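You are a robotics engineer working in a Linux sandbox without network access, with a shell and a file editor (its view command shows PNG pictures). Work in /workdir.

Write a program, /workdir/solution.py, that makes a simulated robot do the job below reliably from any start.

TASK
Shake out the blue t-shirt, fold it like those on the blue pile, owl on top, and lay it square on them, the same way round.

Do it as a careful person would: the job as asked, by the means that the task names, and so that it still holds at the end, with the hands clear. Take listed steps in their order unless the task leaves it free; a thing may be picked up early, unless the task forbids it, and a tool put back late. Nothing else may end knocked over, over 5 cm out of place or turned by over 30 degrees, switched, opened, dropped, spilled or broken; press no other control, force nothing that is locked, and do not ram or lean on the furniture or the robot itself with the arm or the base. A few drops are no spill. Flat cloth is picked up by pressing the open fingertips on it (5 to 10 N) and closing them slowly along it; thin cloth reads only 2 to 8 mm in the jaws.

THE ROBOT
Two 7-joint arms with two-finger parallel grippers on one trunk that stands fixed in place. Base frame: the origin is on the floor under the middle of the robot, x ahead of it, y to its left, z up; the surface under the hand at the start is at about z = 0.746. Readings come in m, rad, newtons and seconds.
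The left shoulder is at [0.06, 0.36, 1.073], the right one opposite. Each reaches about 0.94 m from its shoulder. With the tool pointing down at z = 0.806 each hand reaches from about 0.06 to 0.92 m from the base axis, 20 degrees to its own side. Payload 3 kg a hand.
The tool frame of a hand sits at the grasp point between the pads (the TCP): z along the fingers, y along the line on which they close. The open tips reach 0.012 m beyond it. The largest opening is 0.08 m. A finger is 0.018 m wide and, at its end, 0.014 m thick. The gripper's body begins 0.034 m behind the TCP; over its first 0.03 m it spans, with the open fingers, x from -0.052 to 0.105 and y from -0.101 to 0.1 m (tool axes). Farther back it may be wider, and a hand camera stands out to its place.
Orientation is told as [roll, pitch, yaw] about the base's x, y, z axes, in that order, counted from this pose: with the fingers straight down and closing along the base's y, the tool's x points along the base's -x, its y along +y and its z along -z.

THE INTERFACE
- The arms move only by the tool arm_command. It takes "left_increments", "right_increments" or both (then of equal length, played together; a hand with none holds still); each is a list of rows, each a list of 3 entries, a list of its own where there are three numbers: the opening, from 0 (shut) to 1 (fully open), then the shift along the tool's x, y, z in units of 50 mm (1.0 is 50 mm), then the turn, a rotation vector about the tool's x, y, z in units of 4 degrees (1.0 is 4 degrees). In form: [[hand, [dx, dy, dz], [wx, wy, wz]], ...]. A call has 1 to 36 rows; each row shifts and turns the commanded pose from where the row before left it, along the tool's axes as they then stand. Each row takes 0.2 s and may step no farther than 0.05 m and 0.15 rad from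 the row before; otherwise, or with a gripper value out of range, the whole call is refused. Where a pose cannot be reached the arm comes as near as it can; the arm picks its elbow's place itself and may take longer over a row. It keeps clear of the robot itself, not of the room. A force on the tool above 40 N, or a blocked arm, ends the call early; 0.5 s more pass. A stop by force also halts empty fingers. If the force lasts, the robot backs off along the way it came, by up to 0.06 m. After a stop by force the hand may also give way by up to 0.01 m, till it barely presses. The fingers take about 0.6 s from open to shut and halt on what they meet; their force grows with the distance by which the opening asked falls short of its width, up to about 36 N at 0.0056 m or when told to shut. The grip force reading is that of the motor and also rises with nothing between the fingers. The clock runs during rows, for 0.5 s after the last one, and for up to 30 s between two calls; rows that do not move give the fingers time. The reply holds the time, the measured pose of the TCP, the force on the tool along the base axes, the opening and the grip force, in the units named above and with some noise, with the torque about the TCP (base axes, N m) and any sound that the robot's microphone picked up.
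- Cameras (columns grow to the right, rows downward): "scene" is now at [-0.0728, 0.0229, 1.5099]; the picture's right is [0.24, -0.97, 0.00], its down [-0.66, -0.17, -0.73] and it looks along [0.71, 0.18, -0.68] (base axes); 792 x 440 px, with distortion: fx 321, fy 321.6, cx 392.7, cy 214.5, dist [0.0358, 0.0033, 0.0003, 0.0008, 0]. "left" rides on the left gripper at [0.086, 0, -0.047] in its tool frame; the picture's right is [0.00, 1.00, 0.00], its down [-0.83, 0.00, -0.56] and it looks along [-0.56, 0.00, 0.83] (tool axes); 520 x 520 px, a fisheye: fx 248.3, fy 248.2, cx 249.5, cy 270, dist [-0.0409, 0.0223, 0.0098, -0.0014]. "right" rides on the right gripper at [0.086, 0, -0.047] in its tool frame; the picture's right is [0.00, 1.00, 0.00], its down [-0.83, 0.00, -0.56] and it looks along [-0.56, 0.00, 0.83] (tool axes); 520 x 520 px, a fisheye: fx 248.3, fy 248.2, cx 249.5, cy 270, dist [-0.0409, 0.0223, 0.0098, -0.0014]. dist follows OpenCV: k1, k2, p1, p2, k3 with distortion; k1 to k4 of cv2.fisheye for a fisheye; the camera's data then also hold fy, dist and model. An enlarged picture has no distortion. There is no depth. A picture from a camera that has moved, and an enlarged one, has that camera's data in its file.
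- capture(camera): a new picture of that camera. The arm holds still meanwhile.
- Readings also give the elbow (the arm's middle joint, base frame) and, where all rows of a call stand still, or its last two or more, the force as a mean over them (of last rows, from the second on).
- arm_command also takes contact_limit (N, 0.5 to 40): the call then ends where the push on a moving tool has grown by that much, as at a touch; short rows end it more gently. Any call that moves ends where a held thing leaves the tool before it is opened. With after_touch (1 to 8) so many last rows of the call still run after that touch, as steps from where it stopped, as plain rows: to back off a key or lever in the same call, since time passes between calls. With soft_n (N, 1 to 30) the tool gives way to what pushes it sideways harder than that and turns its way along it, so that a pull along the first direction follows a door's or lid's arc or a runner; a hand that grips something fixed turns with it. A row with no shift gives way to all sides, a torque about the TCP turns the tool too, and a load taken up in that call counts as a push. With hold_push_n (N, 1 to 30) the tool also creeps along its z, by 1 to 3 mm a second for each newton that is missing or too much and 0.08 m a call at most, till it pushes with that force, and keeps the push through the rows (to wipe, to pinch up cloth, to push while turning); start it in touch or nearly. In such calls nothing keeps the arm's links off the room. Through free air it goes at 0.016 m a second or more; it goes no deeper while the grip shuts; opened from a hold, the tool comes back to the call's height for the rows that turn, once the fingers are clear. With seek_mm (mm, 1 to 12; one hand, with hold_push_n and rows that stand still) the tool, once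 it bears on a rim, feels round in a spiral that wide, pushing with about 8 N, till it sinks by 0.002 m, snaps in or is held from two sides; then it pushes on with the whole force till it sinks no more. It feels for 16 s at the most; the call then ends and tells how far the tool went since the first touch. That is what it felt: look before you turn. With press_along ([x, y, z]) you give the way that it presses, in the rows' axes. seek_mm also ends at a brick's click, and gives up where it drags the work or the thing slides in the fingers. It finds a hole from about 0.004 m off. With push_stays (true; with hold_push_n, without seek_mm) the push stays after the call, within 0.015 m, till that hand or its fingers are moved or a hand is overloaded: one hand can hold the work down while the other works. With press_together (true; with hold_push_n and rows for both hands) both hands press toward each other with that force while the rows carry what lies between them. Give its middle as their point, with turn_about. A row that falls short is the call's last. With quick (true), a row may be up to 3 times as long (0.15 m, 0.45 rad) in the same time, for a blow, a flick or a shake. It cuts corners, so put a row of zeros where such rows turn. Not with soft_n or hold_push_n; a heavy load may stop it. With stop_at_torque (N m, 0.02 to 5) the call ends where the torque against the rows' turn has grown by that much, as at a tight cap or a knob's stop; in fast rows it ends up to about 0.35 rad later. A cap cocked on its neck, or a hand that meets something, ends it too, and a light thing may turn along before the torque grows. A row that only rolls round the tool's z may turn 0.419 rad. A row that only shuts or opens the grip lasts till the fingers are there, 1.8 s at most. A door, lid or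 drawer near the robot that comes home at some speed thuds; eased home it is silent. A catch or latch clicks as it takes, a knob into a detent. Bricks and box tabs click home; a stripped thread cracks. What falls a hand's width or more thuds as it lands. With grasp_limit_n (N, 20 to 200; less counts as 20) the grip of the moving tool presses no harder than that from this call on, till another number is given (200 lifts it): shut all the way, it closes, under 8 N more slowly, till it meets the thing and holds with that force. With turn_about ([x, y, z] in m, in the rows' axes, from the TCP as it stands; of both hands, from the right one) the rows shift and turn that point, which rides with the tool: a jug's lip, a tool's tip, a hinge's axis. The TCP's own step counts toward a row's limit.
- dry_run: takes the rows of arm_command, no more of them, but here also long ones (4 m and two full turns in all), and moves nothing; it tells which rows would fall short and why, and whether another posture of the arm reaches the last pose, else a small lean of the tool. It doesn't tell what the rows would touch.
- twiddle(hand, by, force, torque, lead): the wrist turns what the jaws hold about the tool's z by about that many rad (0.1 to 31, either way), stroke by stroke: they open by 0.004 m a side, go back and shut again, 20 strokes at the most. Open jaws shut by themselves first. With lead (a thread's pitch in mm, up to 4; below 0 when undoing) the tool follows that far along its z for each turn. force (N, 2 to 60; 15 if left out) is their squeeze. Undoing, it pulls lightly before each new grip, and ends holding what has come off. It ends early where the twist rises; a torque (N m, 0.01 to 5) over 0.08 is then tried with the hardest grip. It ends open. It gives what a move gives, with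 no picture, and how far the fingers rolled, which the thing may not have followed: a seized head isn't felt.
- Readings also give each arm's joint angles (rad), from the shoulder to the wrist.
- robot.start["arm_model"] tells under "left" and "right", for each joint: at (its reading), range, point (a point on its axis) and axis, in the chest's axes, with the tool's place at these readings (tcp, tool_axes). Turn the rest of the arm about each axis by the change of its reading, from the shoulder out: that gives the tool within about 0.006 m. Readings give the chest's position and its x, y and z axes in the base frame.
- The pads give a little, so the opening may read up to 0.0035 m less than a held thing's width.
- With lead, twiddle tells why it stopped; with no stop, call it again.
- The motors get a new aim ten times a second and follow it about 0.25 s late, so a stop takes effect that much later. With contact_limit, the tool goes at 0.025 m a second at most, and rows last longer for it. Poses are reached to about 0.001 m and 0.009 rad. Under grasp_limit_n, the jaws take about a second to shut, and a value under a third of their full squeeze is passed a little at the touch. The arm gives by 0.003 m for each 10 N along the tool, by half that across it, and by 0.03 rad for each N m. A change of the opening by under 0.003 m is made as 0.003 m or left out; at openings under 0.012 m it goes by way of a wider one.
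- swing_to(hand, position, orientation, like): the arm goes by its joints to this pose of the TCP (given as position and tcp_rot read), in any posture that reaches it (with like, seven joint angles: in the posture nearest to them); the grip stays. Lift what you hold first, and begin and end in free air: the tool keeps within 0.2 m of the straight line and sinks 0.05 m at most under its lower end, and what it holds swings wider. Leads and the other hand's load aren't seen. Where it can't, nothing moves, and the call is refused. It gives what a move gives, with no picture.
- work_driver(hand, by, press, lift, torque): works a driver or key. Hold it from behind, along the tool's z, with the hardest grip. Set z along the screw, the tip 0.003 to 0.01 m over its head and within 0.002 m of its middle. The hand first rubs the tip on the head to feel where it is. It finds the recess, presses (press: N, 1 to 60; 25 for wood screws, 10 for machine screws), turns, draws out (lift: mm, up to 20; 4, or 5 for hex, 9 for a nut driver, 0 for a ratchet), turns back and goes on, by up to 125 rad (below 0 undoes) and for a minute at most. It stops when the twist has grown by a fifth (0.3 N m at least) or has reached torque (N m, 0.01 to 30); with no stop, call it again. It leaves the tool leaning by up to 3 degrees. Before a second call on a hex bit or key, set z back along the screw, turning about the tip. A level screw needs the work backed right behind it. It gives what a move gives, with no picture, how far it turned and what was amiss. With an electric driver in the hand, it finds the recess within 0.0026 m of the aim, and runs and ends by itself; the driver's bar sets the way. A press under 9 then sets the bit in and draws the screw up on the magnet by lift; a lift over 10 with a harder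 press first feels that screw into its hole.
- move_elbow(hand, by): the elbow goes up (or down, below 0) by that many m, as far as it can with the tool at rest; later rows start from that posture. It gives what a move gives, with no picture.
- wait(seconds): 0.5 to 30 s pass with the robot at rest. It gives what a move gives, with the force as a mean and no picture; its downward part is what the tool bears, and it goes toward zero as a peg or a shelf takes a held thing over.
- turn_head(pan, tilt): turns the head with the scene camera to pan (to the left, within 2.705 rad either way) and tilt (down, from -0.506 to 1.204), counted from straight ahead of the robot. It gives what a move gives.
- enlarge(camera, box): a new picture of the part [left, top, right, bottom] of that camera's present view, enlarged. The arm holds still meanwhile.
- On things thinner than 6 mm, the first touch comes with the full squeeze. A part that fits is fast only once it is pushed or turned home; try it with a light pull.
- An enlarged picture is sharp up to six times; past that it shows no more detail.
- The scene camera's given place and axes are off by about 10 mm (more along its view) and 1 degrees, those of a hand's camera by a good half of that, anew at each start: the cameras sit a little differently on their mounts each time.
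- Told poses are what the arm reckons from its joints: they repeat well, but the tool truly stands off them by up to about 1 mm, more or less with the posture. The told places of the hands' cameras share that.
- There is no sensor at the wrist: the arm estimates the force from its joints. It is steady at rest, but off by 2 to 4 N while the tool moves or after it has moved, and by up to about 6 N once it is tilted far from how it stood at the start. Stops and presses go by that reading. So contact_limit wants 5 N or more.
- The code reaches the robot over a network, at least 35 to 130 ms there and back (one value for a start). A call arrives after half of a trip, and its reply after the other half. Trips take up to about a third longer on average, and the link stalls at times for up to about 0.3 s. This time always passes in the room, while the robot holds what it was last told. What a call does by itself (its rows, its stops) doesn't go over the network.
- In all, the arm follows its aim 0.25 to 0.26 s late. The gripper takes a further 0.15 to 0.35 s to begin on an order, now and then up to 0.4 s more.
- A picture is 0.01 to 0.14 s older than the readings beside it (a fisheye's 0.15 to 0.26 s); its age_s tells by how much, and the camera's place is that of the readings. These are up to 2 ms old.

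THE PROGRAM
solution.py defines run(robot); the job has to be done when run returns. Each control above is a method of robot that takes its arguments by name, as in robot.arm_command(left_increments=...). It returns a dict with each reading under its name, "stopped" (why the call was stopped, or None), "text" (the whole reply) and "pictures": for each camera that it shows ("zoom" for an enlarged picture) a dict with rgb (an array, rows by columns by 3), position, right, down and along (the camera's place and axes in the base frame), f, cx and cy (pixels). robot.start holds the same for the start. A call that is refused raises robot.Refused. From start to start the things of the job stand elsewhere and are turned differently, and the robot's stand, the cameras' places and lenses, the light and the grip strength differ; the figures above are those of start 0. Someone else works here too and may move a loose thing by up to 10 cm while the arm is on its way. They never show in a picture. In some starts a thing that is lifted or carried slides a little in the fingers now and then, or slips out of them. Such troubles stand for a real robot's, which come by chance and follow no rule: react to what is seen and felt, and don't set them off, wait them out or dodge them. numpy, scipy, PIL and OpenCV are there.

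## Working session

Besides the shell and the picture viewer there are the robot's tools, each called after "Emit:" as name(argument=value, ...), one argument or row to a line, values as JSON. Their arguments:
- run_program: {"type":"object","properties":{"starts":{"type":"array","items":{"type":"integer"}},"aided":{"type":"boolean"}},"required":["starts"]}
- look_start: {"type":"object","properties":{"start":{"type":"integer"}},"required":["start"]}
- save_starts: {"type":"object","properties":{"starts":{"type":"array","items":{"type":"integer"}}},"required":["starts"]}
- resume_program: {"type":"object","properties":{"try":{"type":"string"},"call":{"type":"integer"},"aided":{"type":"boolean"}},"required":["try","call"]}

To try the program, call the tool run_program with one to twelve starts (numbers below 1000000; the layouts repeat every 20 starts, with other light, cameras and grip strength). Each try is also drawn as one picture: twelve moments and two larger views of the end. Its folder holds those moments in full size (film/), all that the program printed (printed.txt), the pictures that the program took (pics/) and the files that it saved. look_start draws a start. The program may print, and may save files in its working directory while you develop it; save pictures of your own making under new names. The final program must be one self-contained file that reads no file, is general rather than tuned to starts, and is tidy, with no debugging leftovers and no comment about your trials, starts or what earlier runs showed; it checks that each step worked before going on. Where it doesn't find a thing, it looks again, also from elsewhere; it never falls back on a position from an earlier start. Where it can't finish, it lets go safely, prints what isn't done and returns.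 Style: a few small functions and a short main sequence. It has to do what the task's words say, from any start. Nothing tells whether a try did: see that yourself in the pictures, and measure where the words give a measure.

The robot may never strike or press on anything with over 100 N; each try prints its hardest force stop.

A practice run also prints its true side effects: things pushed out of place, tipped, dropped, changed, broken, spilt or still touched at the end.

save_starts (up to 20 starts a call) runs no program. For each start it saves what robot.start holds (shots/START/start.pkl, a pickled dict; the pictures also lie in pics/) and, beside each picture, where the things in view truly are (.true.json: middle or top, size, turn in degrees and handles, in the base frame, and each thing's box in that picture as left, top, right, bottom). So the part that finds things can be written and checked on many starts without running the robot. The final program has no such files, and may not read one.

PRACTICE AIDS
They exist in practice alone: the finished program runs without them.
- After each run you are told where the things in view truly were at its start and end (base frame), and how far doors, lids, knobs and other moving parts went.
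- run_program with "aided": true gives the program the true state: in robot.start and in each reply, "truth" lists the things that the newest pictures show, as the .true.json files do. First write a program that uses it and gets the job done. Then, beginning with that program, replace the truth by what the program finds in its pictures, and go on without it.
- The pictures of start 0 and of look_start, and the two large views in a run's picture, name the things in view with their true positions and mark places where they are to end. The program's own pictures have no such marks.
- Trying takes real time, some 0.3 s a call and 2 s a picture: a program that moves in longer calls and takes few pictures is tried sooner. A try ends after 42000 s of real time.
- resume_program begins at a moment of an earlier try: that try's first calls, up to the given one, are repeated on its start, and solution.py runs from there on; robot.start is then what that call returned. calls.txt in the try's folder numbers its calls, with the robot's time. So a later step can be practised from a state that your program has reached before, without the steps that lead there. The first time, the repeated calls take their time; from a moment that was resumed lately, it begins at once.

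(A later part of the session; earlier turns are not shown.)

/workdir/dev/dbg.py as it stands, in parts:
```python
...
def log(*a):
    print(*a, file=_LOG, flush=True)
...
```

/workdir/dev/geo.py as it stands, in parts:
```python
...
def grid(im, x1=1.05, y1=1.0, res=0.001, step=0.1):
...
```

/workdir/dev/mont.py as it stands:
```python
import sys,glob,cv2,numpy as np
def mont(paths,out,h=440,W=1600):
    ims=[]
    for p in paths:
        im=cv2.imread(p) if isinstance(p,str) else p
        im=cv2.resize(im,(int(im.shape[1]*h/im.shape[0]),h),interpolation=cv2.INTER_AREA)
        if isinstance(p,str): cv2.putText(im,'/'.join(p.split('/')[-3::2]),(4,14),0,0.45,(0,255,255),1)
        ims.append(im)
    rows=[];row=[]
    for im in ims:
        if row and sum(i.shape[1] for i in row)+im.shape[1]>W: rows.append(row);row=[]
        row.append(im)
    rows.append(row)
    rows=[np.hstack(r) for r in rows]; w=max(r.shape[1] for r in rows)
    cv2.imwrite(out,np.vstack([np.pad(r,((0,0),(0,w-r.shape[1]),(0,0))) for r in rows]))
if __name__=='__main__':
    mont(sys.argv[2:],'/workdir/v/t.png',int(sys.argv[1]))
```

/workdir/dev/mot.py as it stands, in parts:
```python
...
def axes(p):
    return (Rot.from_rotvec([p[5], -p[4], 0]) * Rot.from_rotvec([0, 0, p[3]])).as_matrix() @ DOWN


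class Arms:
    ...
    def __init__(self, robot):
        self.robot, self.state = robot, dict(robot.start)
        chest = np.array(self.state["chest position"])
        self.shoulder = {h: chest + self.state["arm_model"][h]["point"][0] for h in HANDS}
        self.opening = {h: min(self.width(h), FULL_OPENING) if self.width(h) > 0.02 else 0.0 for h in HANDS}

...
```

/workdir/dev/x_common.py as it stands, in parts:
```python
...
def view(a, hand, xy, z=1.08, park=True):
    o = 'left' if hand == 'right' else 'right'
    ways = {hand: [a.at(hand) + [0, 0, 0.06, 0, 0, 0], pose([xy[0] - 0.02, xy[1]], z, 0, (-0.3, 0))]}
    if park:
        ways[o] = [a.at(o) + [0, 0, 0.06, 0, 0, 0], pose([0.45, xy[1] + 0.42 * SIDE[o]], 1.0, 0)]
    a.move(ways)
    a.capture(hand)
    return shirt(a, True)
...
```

Emit:
run_program(
  starts=[0,4,8,11,12,16,17],
  aided=true,
)

```text
start 0: the program ran to its end; ended at 43 s after 27 calls; force stops 0; side effects: none; picture: runs/007_start0/film.png
truly, at the start (base frame, m): blue t-shirt middle [0.692, 0.244, 0.774], its own corners (two of the hem, then the upper outer ends) [[0.616, 0.222, 0.743], [0.684, 0.246, 0.743], [0.762, 0.159, 0.743], [0.621, 0.307, 0.743]], the middle of its top edge [0.779, 0.241, 0.747], 20% lying open; spacer strip middle [0.662, -0.15, 0.755], turned -90.0 degrees; blue album page middle [0.612, -0.055, 0.756], turned -90.0 degrees; spacer strip middle [0.662, -0.2, 0.755], turned -90.0 degrees; purple album page middle [0.524, -0.055, 0.756], turned -90.0 degrees; yellow album page middle [0.7, -0.055, 0.756], turned -90.0 degrees; spacer strip middle [0.662, -0.25, 0.755], turned -90.0 degrees; album back cover middle [0.552, -0.25, 0.767], turned -90.0 degrees; album leaflet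 middle [0.913, -0.25, 0.873], turned -90.0 degrees
truly, at the end (base frame, m): blue t-shirt middle [0.692, 0.244, 0.774], its own corners (two of the hem, then the upper outer ends) [[0.616, 0.222, 0.743], [0.684, 0.246, 0.743], [0.762, 0.159, 0.743], [0.621, 0.307, 0.743]], the middle of its top edge [0.779, 0.241, 0.747], 20% lying open; folded blue t-shirt middle [0.419, 0.87, 0.773], turned -89.0 degrees; folded blue t-shirt middle [0.429, 0.875, 0.752], turned -91.0 degrees; yellow napkin middle [0.662, 0.834, 0.766], its own corners [[0.687, 0.93, 0.768], [0.654, 0.829, 0.742], [0.716, 0.734, 0.742], [0.728, 0.9, 0.742]], 29% lying open; purple album page middle [0.524, -0.055, 0.756], turned -90.0 degrees; blue album page middle [0.612, -0.055, 0.756], turned -90.0 degrees

start 4: the program ran to its end; ended at 44 s after 27 calls; force stops 0; side effects: none; picture: runs/007_start4/film.png
truly, at the start (base frame, m): blue t-shirt middle [0.684, 0.168, 0.774], its own corners (two of the hem, then the upper outer ends) [[0.612, 0.134, 0.743], [0.677, 0.169, 0.743], [0.767, 0.095, 0.743], [0.605, 0.219, 0.743]], the middle of its top edge [0.77, 0.178, 0.747], 20% lying open; purple album page middle [0.524, -0.155, 0.756], turned -90.0 degrees; blue album page middle [0.612, -0.155, 0.756], turned -90.0 degrees; yellow album page middle [0.7, -0.155, 0.756], turned -90.0 degrees; spacer strip middle [0.662, -0.25, 0.755], turned -90.0 degrees; spacer strip middle [0.662, -0.3, 0.755], turned -90.0 degrees; album back cover middle [0.552, -0.35, 0.767], turned -90.0 degrees; spacer strip middle [0.662, -0.35, 0.755], turned -90.0 degrees
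truly, at the end (base frame, m): blue t-shirt middle [0.684, 0.168, 0.774], its own corners (two of the hem, then the upper outer ends) [[0.612, 0.134, 0.743], [0.677, 0.169, 0.743], [0.767, 0.095, 0.743], [0.605, 0.219, 0.743]], the middle of its top edge [0.77, 0.178, 0.747], 20% lying open; folded blue t-shirt middle [0.419, 0.77, 0.773], turned -89.0 degrees; folded blue t-shirt middle [0.429, 0.775, 0.752], turned -91.0 degrees; yellow napkin middle [0.662, 0.734, 0.766], its own corners [[0.687, 0.83, 0.768], [0.654, 0.729, 0.742], [0.716, 0.634, 0.742], [0.728, 0.8, 0.742]], 29% lying open; purple album page middle [0.524, -0.155, 0.756], turned -90.0 degrees

start 8: the program ran to its end; ended at 42 s after 27 calls; force stops 0; side effects: none; picture: runs/007_start8/film.png
truly, at the start (base frame, m): blue t-shirt middle [0.668, 0.059, 0.774], its own corners (two of the hem, then the upper outer ends) [[0.589, 0.053, 0.743], [0.661, 0.063, 0.743], [0.719, -0.038, 0.743], [0.611, 0.135, 0.743]], the middle of its top edge [0.752, 0.039, 0.747], 21% lying open; purple album page middle [0.524, -0.255, 0.756], turned -90.0 degrees; blue album page middle [0.612, -0.255, 0.756], turned -90.0 degrees; spacer strip middle [0.662, -0.35, 0.755], turned -90.0 degrees; yellow album page middle [0.7, -0.255, 0.756], turned -90.0 degrees; spacer strip middle [0.662, -0.4, 0.755], turned -90.0 degrees; album back cover middle [0.552, -0.45, 0.767], turned -90.0 degrees; spacer strip middle [0.662, -0.45, 0.755], turned -90.0 degrees; album leaflet middle [0.913, -0.45, 0.873], turned -90.0 degrees
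truly, at the end (base frame, m): blue t-shirt middle [0.668, 0.059, 0.774], its own corners (two of the hem, then the upper outer ends) [[0.589, 0.053, 0.743], [0.661, 0.063, 0.743], [0.719, -0.038, 0.743], [0.611, 0.135, 0.743]], the middle of its top edge [0.752, 0.039, 0.747], 21% lying open; folded blue t-shirt middle [0.419, 0.67, 0.773], turned -89.0 degrees; folded blue t-shirt middle [0.429, 0.674, 0.752], turned -91.0 degrees; yellow napkin middle [0.662, 0.633, 0.766], its own corners [[0.688, 0.73, 0.768], [0.655, 0.628, 0.742], [0.716, 0.534, 0.742], [0.728, 0.699, 0.742]], 29% lying open; purple album page middle [0.524, -0.255, 0.756], turned -90.0 degrees; blue album page middle [0.612, -0.255, 0.756], turned -90.0 degrees

start 11: the program ran to its end; ended at 43 s after 27 calls; force stops 0; side effects: none; picture: runs/007_start11/film.png
truly, at the start (base frame, m): blue t-shirt middle [0.724, 0.137, 0.774], its own corners (two of the hem, then the upper outer ends) [[0.646, 0.152, 0.743], [0.718, 0.142, 0.743], [0.748, 0.03, 0.743], [0.689, 0.225, 0.743]], the middle of its top edge [0.8, 0.095, 0.747], 20% lying open; purple album page middle [0.524, -0.155, 0.756], turned -90.0 degrees; blue album page middle [0.612, -0.155, 0.756], turned -90.0 degrees; spacer strip middle [0.662, -0.25, 0.755], turned -90.0 degrees; yellow album page middle [0.7, -0.155, 0.756], turned -90.0 degrees; spacer strip middle [0.662, -0.3, 0.755], turned -90.0 degrees; album back cover middle [0.552, -0.35, 0.767], turned -90.0 degrees; spacer strip middle [0.662, -0.35, 0.755], turned -90.0 degrees
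truly, at the end (base frame, m): blue t-shirt middle [0.724, 0.137, 0.774], its own corners (two of the hem, then the upper outer ends) [[0.646, 0.152, 0.743], [0.718, 0.142, 0.743], [0.748, 0.03, 0.743], [0.689, 0.225, 0.743]], the middle of its top edge [0.8, 0.095, 0.747], 20% lying open; folded blue t-shirt middle [0.419, 0.77, 0.773], turned -89.0 degrees; folded blue t-shirt middle [0.429, 0.774, 0.752], turned -91.0 degrees; yellow napkin middle [0.662, 0.733, 0.766], its own corners [[0.688, 0.83, 0.768], [0.655, 0.728, 0.742], [0.716, 0.634, 0.742], [0.728, 0.799, 0.742]], 29% lying open; purple album page middle [0.524, -0.155, 0.756], turned -90.0 degrees; blue album page middle [0.612, -0.155, 0.756], turned -90.0 degrees

start 12: the program ran to its end; ended at 43 s after 27 calls; force stops 0; side effects: none; picture: runs/007_start12/film.png
truly, at the start (base frame, m): blue t-shirt middle [0.713, -0.16, 0.774], its own corners (two of the hem, then the upper outer ends) [[0.643, -0.196, 0.743], [0.705, -0.159, 0.743], [0.798, -0.23, 0.743], [0.632, -0.112, 0.743]], the middle of its top edge [0.799, -0.147, 0.747], 20% lying open; blue album page middle [0.612, -0.455, 0.756], turned -90.0 degrees; purple album page middle [0.524, -0.455, 0.756], turned -90.0 degrees; yellow album page middle [0.7, -0.455, 0.756], turned -90.0 degrees; spacer strip middle [0.662, -0.55, 0.755], turned -90.0 degrees; spacer strip middle [0.662, -0.6, 0.755], turned -90.0 degrees; yellow napkin middle [0.662, 0.434, 0.766], its own corners [[0.687, 0.53, 0.768], [0.654, 0.429, 0.742], [0.716, 0.334, 0.742], [0.728, 0.5, 0.742]], 29% lying open
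truly, at the end (base frame, m): blue t-shirt middle [0.713, -0.16, 0.774], its own corners (two of the hem, then the upper outer ends) [[0.643, -0.196, 0.743], [0.705, -0.159, 0.743], [0.798, -0.23, 0.743], [0.632, -0.112, 0.743]], the middle of its top edge [0.799, -0.147, 0.747], 20% lying open; folded blue t-shirt middle [0.419, 0.47, 0.773], turned -89.0 degrees; folded blue t-shirt middle [0.429, 0.475, 0.752], turned -91.0 degrees; yellow napkin middle [0.662, 0.434, 0.766], its own corners [[0.687, 0.53, 0.768], [0.654, 0.429, 0.742], [0.716, 0.334, 0.742], [0.728, 0.5, 0.742]], 29% lying open; purple album page middle [0.524, -0.455, 0.756], turned -90.0 degrees; blue album page middle [0.612, -0.455, 0.756], turned -90.0 degrees

start 16: the program ran to its end; ended at 44 s after 27 calls; force stops 0; side effects: none; picture: runs/007_start16/film.png
truly, at the start (base frame, m): blue t-shirt middle [0.736, 0.172, 0.774], its own corners (two of the hem, then the upper outer ends) [[0.659, 0.193, 0.743], [0.731, 0.178, 0.743], [0.751, 0.063, 0.743], [0.709, 0.262, 0.743]], the middle of its top edge [0.808, 0.123, 0.747], 20% lying open; purple album page middle [0.524, -0.155, 0.756], turned -90.0 degrees; blue album page middle [0.612, -0.155, 0.756], turned -90.0 degrees; spacer strip middle [0.662, -0.25, 0.755], turned -90.0 degrees; yellow album page middle [0.7, -0.155, 0.756], turned -90.0 degrees; spacer strip middle [0.662, -0.3, 0.755], turned -90.0 degrees; album back cover middle [0.552, -0.35, 0.767], turned -90.0 degrees; spacer strip middle [0.662, -0.35, 0.755], turned -90.0 degrees
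truly, at the end (base frame, m): blue t-shirt middle [0.736, 0.172, 0.774], its own corners (two of the hem, then the upper outer ends) [[0.659, 0.193, 0.743], [0.731, 0.178, 0.743], [0.751, 0.063, 0.743], [0.709, 0.262, 0.743]], the middle of its top edge [0.808, 0.123, 0.747], 20% lying open; folded blue t-shirt middle [0.419, 0.77, 0.773], turned -89.0 degrees; folded blue t-shirt middle [0.429, 0.774, 0.752], turned -91.0 degrees; yellow napkin middle [0.662, 0.733, 0.766], its own corners [[0.688, 0.83, 0.768], [0.655, 0.728, 0.742], [0.716, 0.634, 0.742], [0.728, 0.799, 0.742]], 29% lying open; purple album page middle [0.524, -0.155, 0.756], turned -90.0 degrees

start 17: the program ran to its end; ended at 43 s after 27 calls; force stops 0; side effects: none; picture: runs/007_start17/film.png
truly, at the start (base frame, m): blue t-shirt middle [0.756, 0.151, 0.774], its own corners (two of the hem, then the upper outer ends) [[0.68, 0.175, 0.743], [0.751, 0.156, 0.743], [0.767, 0.041, 0.743], [0.732, 0.242, 0.743]], the middle of its top edge [0.826, 0.1, 0.747], 21% lying open; blue album page middle [0.662, -0.155, 0.756], turned -90.0 degrees; yellow album page middle [0.75, -0.155, 0.756], turned -90.0 degrees; purple album page middle [0.574, -0.155, 0.756], turned -90.0 degrees; spacer strip middle [0.712, -0.25, 0.755], turned -90.0 degrees; spacer strip middle [0.712, -0.3, 0.755], turned -90.0 degrees; spacer strip middle [0.712, -0.35, 0.755], turned -90.0 degrees; album back cover middle [0.602, -0.35, 0.767], turned -90.0 degrees; album leaflet middle [0.963, -0.35, 0.873], turned -90.0 degrees
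truly, at the end (base frame, m): blue t-shirt middle [0.756, 0.151, 0.774], its own corners (two of the hem, then the upper outer ends) [[0.68, 0.175, 0.743], [0.751, 0.156, 0.743], [0.767, 0.041, 0.743], [0.732, 0.242, 0.743]], the middle of its top edge [0.826, 0.1, 0.747], 21% lying open; folded blue t-shirt middle [0.469, 0.77, 0.773], turned -89.0 degrees; folded blue t-shirt middle [0.479, 0.774, 0.752], turned -91.0 degrees; yellow napkin middle [0.712, 0.733, 0.766], its own corners [[0.738, 0.83, 0.768], [0.705, 0.728, 0.742], [0.766, 0.634, 0.742], [0.778, 0.799, 0.742]], 29% lying open; purple album page middle [0.574, -0.155, 0.756], turned -90.0 degrees
```

```bash
cd /workdir/dev; head -1 ../runs/007_start0/log.txt; for s in 0 4 8 11 12 16 17; do tail -3 ../runs/007_start$s/log.txt | head -1; done; ls ../runs/007_start0/pics | grep png | tr '\n' ' '; python3 mont.py 320 $(ls ../runs/007_start0/pics/*.png | grep -v 000_ | head -7) $(for s in 4 12 16; do ls ../runs/007_start$s/pics/*.png | grep -v 000_ | head -1; done)
```

```text
[26 arm 1s t=43]  r:0.451,0.344,0.760 -0.00,0.07,0.11 F0,1,2 w40.1
[26 arm 2s t=44]  r:0.450,0.267,0.754 0.00,0.00,-0.00 F-3,-1,5 w39.6
[26 arm 2s t=42]  r:0.450,0.160,0.754 0.00,0.00,0.00 F-2,-2,6 w40.0
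[26 arm 2s t=43]  r:0.450,0.236,0.760 0.00,-0.00,-0.01 F-1,0,2 w40.0
[26 arm 2s t=43]  r:0.450,-0.060,0.757 -0.00,0.00,0.00 F-1,0,0 w40.0
[26 arm 2s t=44]  r:0.450,0.273,0.754 0.00,-0.00,-0.00 F-3,-1,6 w40.1
[26 arm 2s t=43]  r:0.450,0.251,0.754 -0.00,0.00,0.00 F-2,-1,4 w40.0
000_left.png 000_right.png 000_scene.png 002_left.png 004_left.png 007_left.png 009_left.png 012_left.png 014_left.png 017_left.png 021_right.png 023_right.png 025_right.png 028_right.png 033_right.png 
```

View /workdir/v/t.png

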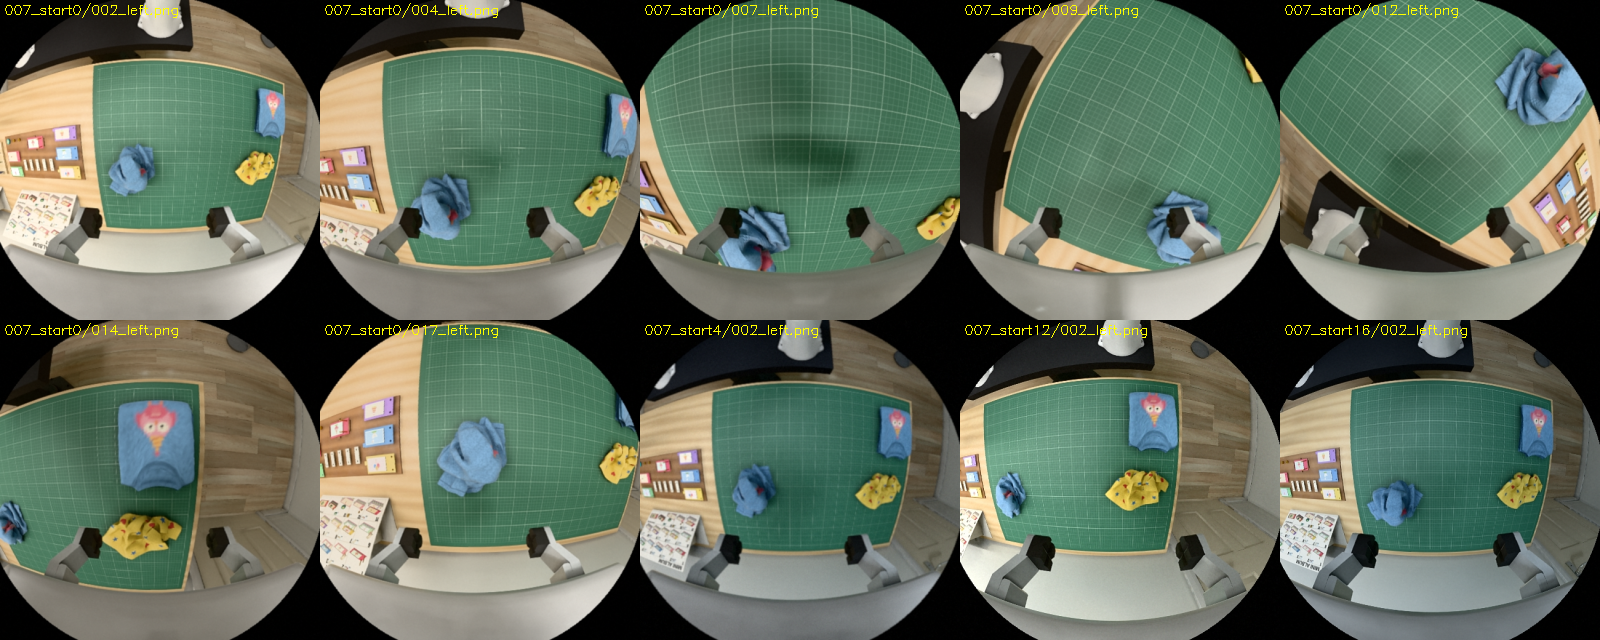

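```bash
cd /workdir/dev; cat > head.py <<'EOF'
"""Shakes out the blue t-shirt, folds it like those on the pile and lays it on them."""

import cv2
import numpy as np
from scipy import ndimage, optimize
from scipy.spatial import cKDTree
from scipy.spatial.transform import Rotation as Rot
EOF
cat > vis.py <<'EOF'


# ---------------------------------------------------------------- cameras

class Camera:
    """A picture of a hand's fisheye; mount (turn and shift) corrects the told place."""

    def __init__(self, picture, mount=np.zeros(6)):
        self.picture = picture
        told = np.array([picture[k] for k in ("right", "down", "along")]).T
        self.axes = told @ Rot.from_rotvec(mount[:3]).as_matrix()
        self.position = np.array(picture["position"]) + told @ mount[3:]

    def rays(self, xy, z):
        points = np.concatenate([xy, np.full(np.shape(xy)[:-1] + (1,), z)], -1)
        return (points - self.position) @ self.axes

    def ground(self, rays, z):
        rays = rays @ self.axes.T
        return self.position[:2] + rays[..., :2] * (z - self.position[2]) / rays[..., 2:]

    def sample(self, xy, z):
        """Colours at these places of a level plane, and where the hand doesn't hide them."""
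        x, y, depth = np.moveaxis(self.rays(xy, z), -1, 0)
        k, radius = self.picture["dist"], np.hypot(x, y) + 1e-9
        angle = np.arctan2(radius, depth)
        scale = angle * np.polyval([k[3], k[2], k[1], k[0], 1], angle ** 2) / radius
        u, v = x * scale, y * scale
        columns = (self.picture["f"] * u + self.picture["cx"]).astype("f4")
        rows = (self.picture["fy"] * v + self.picture["cy"]).astype("f4")
        rgb = cv2.remap(self.picture["rgb"].astype("f4"), columns, rows, cv2.INTER_LINEAR)
        return rgb, (angle < 1.0) & ((v < 0.27) | ((v < 0.7) & (abs(u) < 0.3)))


class TopView:
    """A level square of the table as seen from straight above; rows run along x, columns along y."""

    def __init__(self, camera, middle, half, z, cell=0.0015):
        self.camera, self.z, self.cell = camera, z, cell
        self.corner = np.asarray(middle, float)[:2] - half
        steps = np.arange(0, 2 * half, cell)
        self.xy = self.corner + np.stack(np.meshgrid(steps, steps, indexing="ij"), -1)
        self.rgb, self.seen = camera.sample(self.xy, z)
        red, green, blue = np.moveaxis(np.log(cv2.GaussianBlur(self.rgb, (0, 0), 0.7) + 4), -1, 0)
        greenish = self.seen & (green - red > 0.2) & (green - blue > 0.05)
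        tints = np.stack([blue - green, red - green], -1)
        blueness, redness = np.moveaxis(tints - np.median(tints[greenish], 0), -1, 0)
        self.mat = self.seen & (abs(blueness) < 0.2) & (redness < 0.3)
        self.blue = self.seen & (blueness > 0.27) & (blue - red > 0.15)
        self.pink = self.seen & (blueness > 0.2) & (red - green > 0.25)

    def place(self, cells):
        return self.corner + self.cell * np.asarray(cells, float)

    def patches(self, mask, least_area):
        """The mask's connected patches with their holes filled, the largest first."""
        mask = ndimage.binary_opening(ndimage.binary_closing(mask, iterations=2), iterations=2)
        labels, count = ndimage.label(ndimage.binary_fill_holes(mask))
        found = [labels == i for i in np.flatnonzero(np.bincount(labels.ravel()) * self.cell ** 2 > least_area) if i]
        return sorted(found, key=np.sum, reverse=True)

    def grid_lines(self):
        light = np.log(self.rgb[..., 0] + 4)
        return cv2.GaussianBlur(light, (0, 0), 0.003 / self.cell) - cv2.GaussianBlur(light, (0, 0), 0.008 / self.cell)


def grid_matches(first, second, size=64, search=14):
    """Pairs of places at which two top views show the same bit of the mat's grid."""
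    lines = first.grid_lines(), second.grid_lines()
    clear = ndimage.binary_erosion(ndimage.binary_closing(first.mat & second.mat, iterations=2), iterations=6)
    pairs = []
    for r, c in np.mgrid[search:len(clear) - size - search:24, search:len(clear) - size - search:24].reshape(2, -1).T:
        if not clear[r:r + size, c:c + size].all():
            continue
        window = lines[1][r - search:r + size + search, c - search:c + size + search]
        score = cv2.matchTemplate(window, lines[0][r:r + size, c:c + size], cv2.TM_CCOEFF_NORMED)
        i, j = np.unravel_index(score.argmax(), score.shape)
        if score[i, j] > 0.5 and 0 < min(i, j) and max(i, j) < 2 * search:
            peak = [k + (a - c2) / (2 * (a - 2 * b + c2))
                    for k, (a, b, c2) in ((i, score[i - 1:i + 2, j]), (j, score[i, j - 1:j + 2]))]
            middle = np.array([r, c]) + size / 2
            pairs.append([first.place(middle), first.place(middle + peak - search)])
    return np.array(pairs).reshape(-1, 2, 2)


def fit_mount(pictures, middle, z):
    """The camera's true seat on the hand: the one with which all pictures agree on the mat."""
    mount = np.zeros(6)
    for _ in range(3):
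        views = [TopView(Camera(p, mount), middle, 0.2, z) for p in pictures]
        links = []
        for i, j in zip(*np.triu_indices(len(views), 1)):
            pairs = grid_matches(views[i], views[j])
            links.append([(pictures[k], views[k].camera.rays(pairs[:, n], z)) for n, k in enumerate((i, j))])

        def misfit(m):
            gaps = [np.subtract(*(Camera(p, m).ground(rays, z) for p, rays in link)).ravel() for link in links]
            return np.concatenate(gaps + [0.03 * m])

        mount = optimize.least_squares(misfit, mount, loss="cauchy", f_scale=0.001 if mount.any() else 0.004).x
    return mount
EOF
cat > lib.py <<'EOF'
import json,glob
for f in ('head.py','mot.py','vis.py'):
    exec(open('/workdir/dev/'+f).read())
def load(path):
    p = json.load(open(path.replace('.png','.json')))
    p['rgb'] = cv2.imread(path)[...,::-1].copy()
    return p
def pics(run, cam=''):
    return [f for f in sorted(glob.glob(f'/workdir/runs/{run}/pics/*{cam}.png')) if '000_' not in f]
def show(view):
    return np.ascontiguousarray(np.clip(view.rgb,0,255).astype('u1')[::-1,::-1,::-1])
def px(view, xy):
    c=(np.asarray(xy)[...,:2]-view.corner)/view.cell; n=len(view.rgb)-1
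    return np.round(np.stack([n-c[...,1],n-c[...,0]],-1)).astype(int)
from mont import mont
EOF
cat > t_cal.py <<'EOF'
from lib import *
import time
ims=[]
for s in (0,4,8,11,12,16,17):
    L=[load(f) for f in pics(f'007_start{s}','left')]; R=[load(f) for f in pics(f'007_start{s}','right')]
    c=np.array([0.45,L[1]['position'][1]])
    t=time.time()
    ml=fit_mount(L[1:5],c,0.742); mr=fit_mount(R[:4],c,0.742)
    ml3=fit_mount([L[1],L[2],L[4]],c,0.742)
    t=time.time()-t
    def gap(a,b,ma,mb):
        p=grid_matches(TopView(Camera(a,ma),c,0.2,0.742),TopView(Camera(b,mb),c,0.2,0.742)); d=p[:,0]-p[:,1]
        return len(p),np.round(1000*np.median(np.linalg.norm(d,axis=1)),1)
    print(s,np.round(1000*ml,1),np.round(1000*ml3,1),np.round(1000*mr,1),f'{t:.1f}s raw',gap(L[1],R[0],0*ml,0*ml),'cal',gap(L[1],R[0],ml,mr),gap(L[0],R[1],ml,mr))
    v=TopView(Camera(L[5],ml),[0.44,c[1]+0.52],0.2,0.784,0.001)
    m=v.patches(v.blue|v.pink,0.02)[0]; pts=v.xy[m].astype('f4'); print('    pile',np.round(np.hstack(cv2.minAreaRect(pts)),3))
    v=TopView(Camera(L[0],ml),[0.6,0.35],0.7,0.742,0.003); im=show(v)
    for k,col in ((v.mat,(0,255,0)),(v.blue,(255,0,0)),(v.pink,(0,0,255))): im[k[::-1,::-1]]=im[k[::-1,::-1]]//2+np.array(col)//2
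    ims.append(im[50:400])
mont(ims,'/workdir/v/t.png',300)
EOF
python3 t_cal.py 2>&1 | sed 's/np.float64//g'
```

```text
0 [-0.5 -2.1 13.5  1.2  4.9 -7.6] [-0.5 -1.2 10.6  1.2  5.2 -8.6] [ -7.5 -10.1   4.2  -1.3   3.5   2. ] 1.3s raw (37, (7.5)) cal (36, (0.8)) (30, (2.4))
    pile [0.414 0.874 0.214 0.179 0.616]
4 [ -2.5   6.  -12.2   0.8  -4.3  -8. ] [-2.   1.9  0.7  1.  -4.4 -6.8] [-10.4 -10.7  15.7   5.7   8.5   5.4] 1.3s raw (29, (18.5)) cal (53, (3.4)) (28, (3.9))
    pile [0.416 0.773 0.215 0.18  1.909]
8 [ 0.9  5.7 -3.   2.9  4.9 -2.8] [  1.4  11.7 -21.3   2.7   5.6  -4.9] [  8.9   4.2 -10.3  -2.    1.3  -0.9] 1.3s raw (52, (8.3)) cal (52, (0.8)) (30, (2.4))
    pile [0.417 0.672 0.212 0.176 1.232]
11 [ -3.6  -0.5 -10.2   3.2   4.    3.3] [ -3.7  -0.4 -10.6   3.3   4.    3.4] [ -1.8 -11.8  11.9  -2.1   0.3   0.5] 1.4s raw (59, (8.6)) cal (63, (1.8)) (34, (1.5))
    pile [0.416 0.771 0.213 0.179 0.623]
12 [ 5.5 -0.5  6.8 -0.4  2.2 13.9] [  8.9   6.4 -11.7  -0.9   4.6   9.7] [-15.7  -2.2 -16.8   9.6  -1.2   8.1] 1.2s raw (58, (7.9)) cal (59, (1.2)) (30, (5.2))
    pile [0.417 0.472 0.211 0.176 0.616]
16 [ 0.2  8.  -8.9 -1.4  2.2  6.6] [ 0.   6.1 -3.8 -1.3  1.8  7.9] [-10.6  -7.2   9.4   7.2   5.8  -2.2] 1.4s raw (63, (8.0)) cal (63, (2.0)) (37, (2.2))
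    pile [0.418 0.773 0.214 0.178 2.121]
17 [12.3 -3.9 10.6 -8.9 -0.7 -3.1] [12.3  0.8 -4.8 -9.1 -0.5 -3.1] [ 7.6 -1.9 13.9 -7.3  2.8 -5.7] 1.3s raw (44, (4.6)) cal (54, (1.0)) (36, (1.5))
    pile [0.463 0.771 0.213 0.178 0.616]
```

View /workdir/v/t.png

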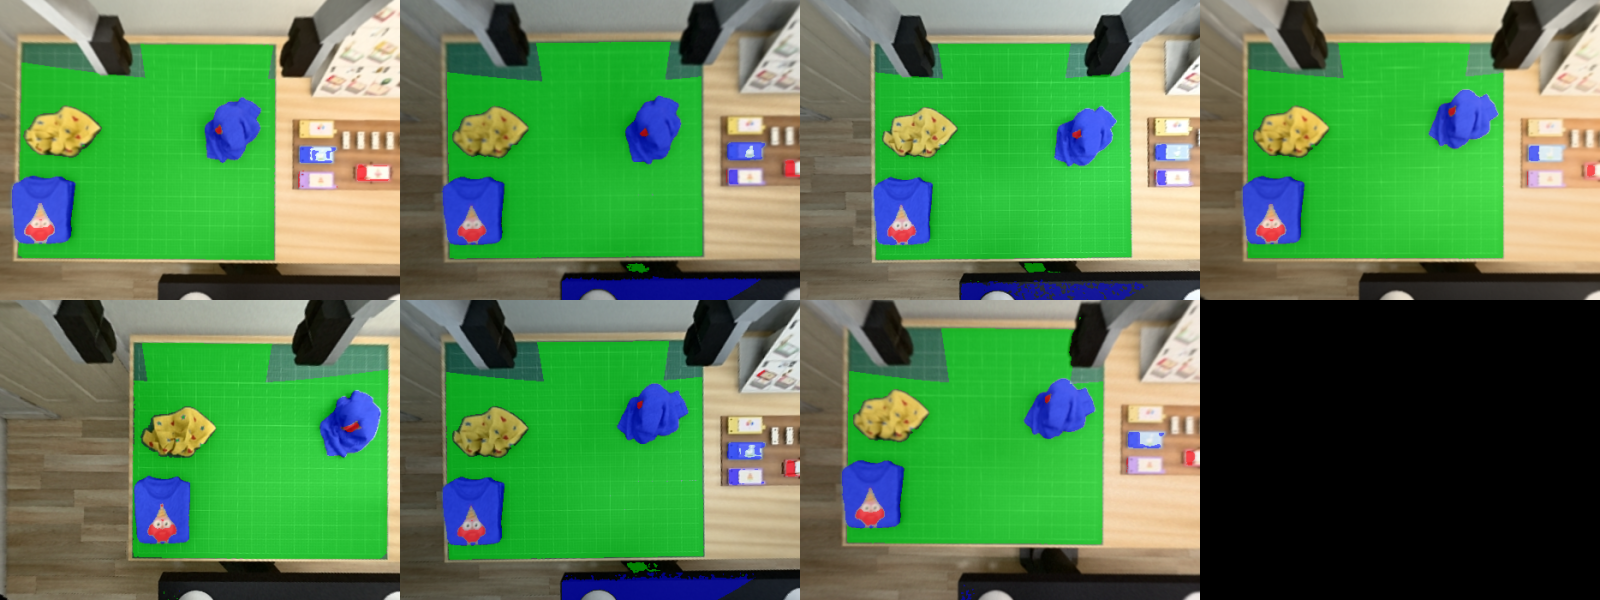

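```bash
cd /workdir; ls dev runs; cat dev/head.py dev/mot.py
```

```text
dev:
build.sh
dbg.py
e1.py
e2.py
e3.py
e4.py
e5.py
geo.py
head.py
lib.py
mont.py
mot.py
t_cal.py
tv.py
vis.py
x_common.py

runs:
002_start2
003_start12
004_start12
004_start14
005_start10
005_start12
005_start14
005_start15
005_start3
005_start7
006_start10
006_start12
006_start14
006_start15
006_start3
006_start7
007_start0
007_start11
007_start12
007_start16
007_start17
007_start4
007_start8
"""Shakes out the blue t-shirt, folds it like those on the pile and lays it on them."""

import cv2
import numpy as np
from scipy import ndimage, optimize
from scipy.spatial import cKDTree
from scipy.spatial.transform import Rotation as Rot

HANDS = ("left", "right")
SIDE = {"left": 1, "right": -1}
DOWN = np.diag([-1.0, 1.0, -1.0])
FULL_OPENING = 0.08
TIP = 0.012


def unit(v):
    v = np.asarray(v, float)
    return v / max(np.linalg.norm(v), 1e-9)


def heading(v):
    return np.arctan2(v[1], v[0])


def along(angle):
    return np.array([np.cos(angle), np.sin(angle)])


def wrap(angle, middle=0.0, period=2 * np.pi):
    return (angle - middle + period / 2) % period + middle - period / 2


def pose(xy, z, yaw=0.0, lean=(0.0, 0.0)):
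    """A tool pose as one vector; lean is the angle by which the fingers point along x and y."""
    return np.array([xy[0], xy[1], z, yaw, lean[0], lean[1]], float)


def axes(p):
    return (Rot.from_rotvec([p[5], -p[4], 0]) * Rot.from_rotvec([0, 0, p[3]])).as_matrix() @ DOWN


class Arms:
    """Moves the hands through poses in the base frame and keeps the newest readings."""

    def __init__(self, robot):
        self.robot, self.state = robot, dict(robot.start)
        chest = np.array(self.state["chest position"])
        self.shoulder = {h: chest + self.state["arm_model"][h]["point"][0] for h in HANDS}
        self.opening = {h: min(self.width(h), FULL_OPENING) if self.width(h) > 0.02 else 0.0 for h in HANDS}

    def call(self, name, **arguments):
        reply = getattr(self.robot, name)(**arguments)
        self.state.update(reply)
        return reply

    def width(self, hand):
        return self.state[hand + "_grip_width"]

    def azimuth(self, hand, xy):
        return heading(np.asarray(xy)[:2] - self.shoulder[hand][:2])

    def easy_yaw(self, hand, xy):
        """The middle of the wrist's range of turn at this place."""
        return self.azimuth(hand, xy) - 0.785 * SIDE[hand]

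    def at(self, hand):
        position = self.state[hand + "_position"]
        turn = Rot.from_euler("xyz", self.state[hand + "_tcp_rot"])
        fingers = turn.apply([0, 0, -1])
        lean = unit(fingers[:2]) * np.arccos(np.clip(-fingers[2], -1, 1))
        yaw = heading((Rot.from_rotvec([-lean[1], lean[0], 0]) * turn).apply([1, 0, 0]))
        return pose(position, position[2], wrap(yaw, self.easy_yaw(hand, position)), lean)

    def stretch(self, hand, p):
        """Distance from the shoulder to the wrist in this pose."""
        fingers = axes(p)[:, 2]
        out = np.append(along(self.azimuth(hand, p)), 0)
        wrist = p[:3] - 0.207 * fingers - 0.088 * unit(out - fingers * (out @ fingers))
        return np.linalg.norm(wrist - self.shoulder[hand])

    def reachable(self, hand, p):
        """The pose, leaning just as far as the arm's length demands."""
        p = np.array(p, float)
        for _ in range(60):
            length = self.stretch(hand, p)
            if 0.24 <= length <= 0.70:
                break
            p[4:] += 0.01 * along(self.azimuth(hand, p)) * (1 if length > 0.70 else -1)
        return p

    def play(self, tracks, **options):
        """Runs, for each hand, a list of (pose, opening), one to a row."""
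        last = {h: self.at(h) for h in tracks}
        for first in range(0, max(map(len, tracks.values())), 36):
            increments = {}
            for hand, track in tracks.items():
                rows = increments[hand + "_increments"] = []
                for p, opening in track[first:first + 36]:
                    back = axes(last[hand]).T
                    shift = back @ (p - last[hand])[:3] / 0.05
                    turn = Rot.from_matrix(back @ axes(p)).as_rotvec(degrees=True) / 4
                    rows.append([float(opening / FULL_OPENING), shift.tolist(), turn.tolist()])
                    last[hand], self.opening[hand] = p, opening
            reply = self.call("arm_command", **increments, **options)
            if reply["stopped"]:
                return False
        return True

    def move(self, ways, opening=None, step=0.048, rest=0, **options):
        """Takes each hand through its list of poses, all hands in step. False if it was stopped."""
        last = {h: self.at(h) for h in ways}
        tracks = {h: [] for h in ways}
        for k in range(max(map(len, ways.values()))):
            goal = {h: self.reachable(h, way[min(k, len(way) - 1)]) for h, way in ways.items()}
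            legs = [goal[h] - last[h] for h in ways]
            rows = int(np.ceil(max(max(np.linalg.norm(d[:3]) / step, np.linalg.norm(d[3:]) / 0.135, 1) for d in legs)))
            for hand in ways:
                grip = self.opening[hand] if opening is None else opening
                tracks[hand] += [(p, grip) for p in np.linspace(last[hand], goal[hand], rows + 1)[1:]]
            last = goal
        return self.play({h: track + track[-1:] * rest for h, track in tracks.items()}, **options)

    def grip(self, hands, opening, rows=1, **options):
        return self.play({h: [(self.at(h), opening)] * rows for h in hands}, **options)

    def capture(self, camera):
        return self.call("capture", camera=camera)["pictures"][camera]
```

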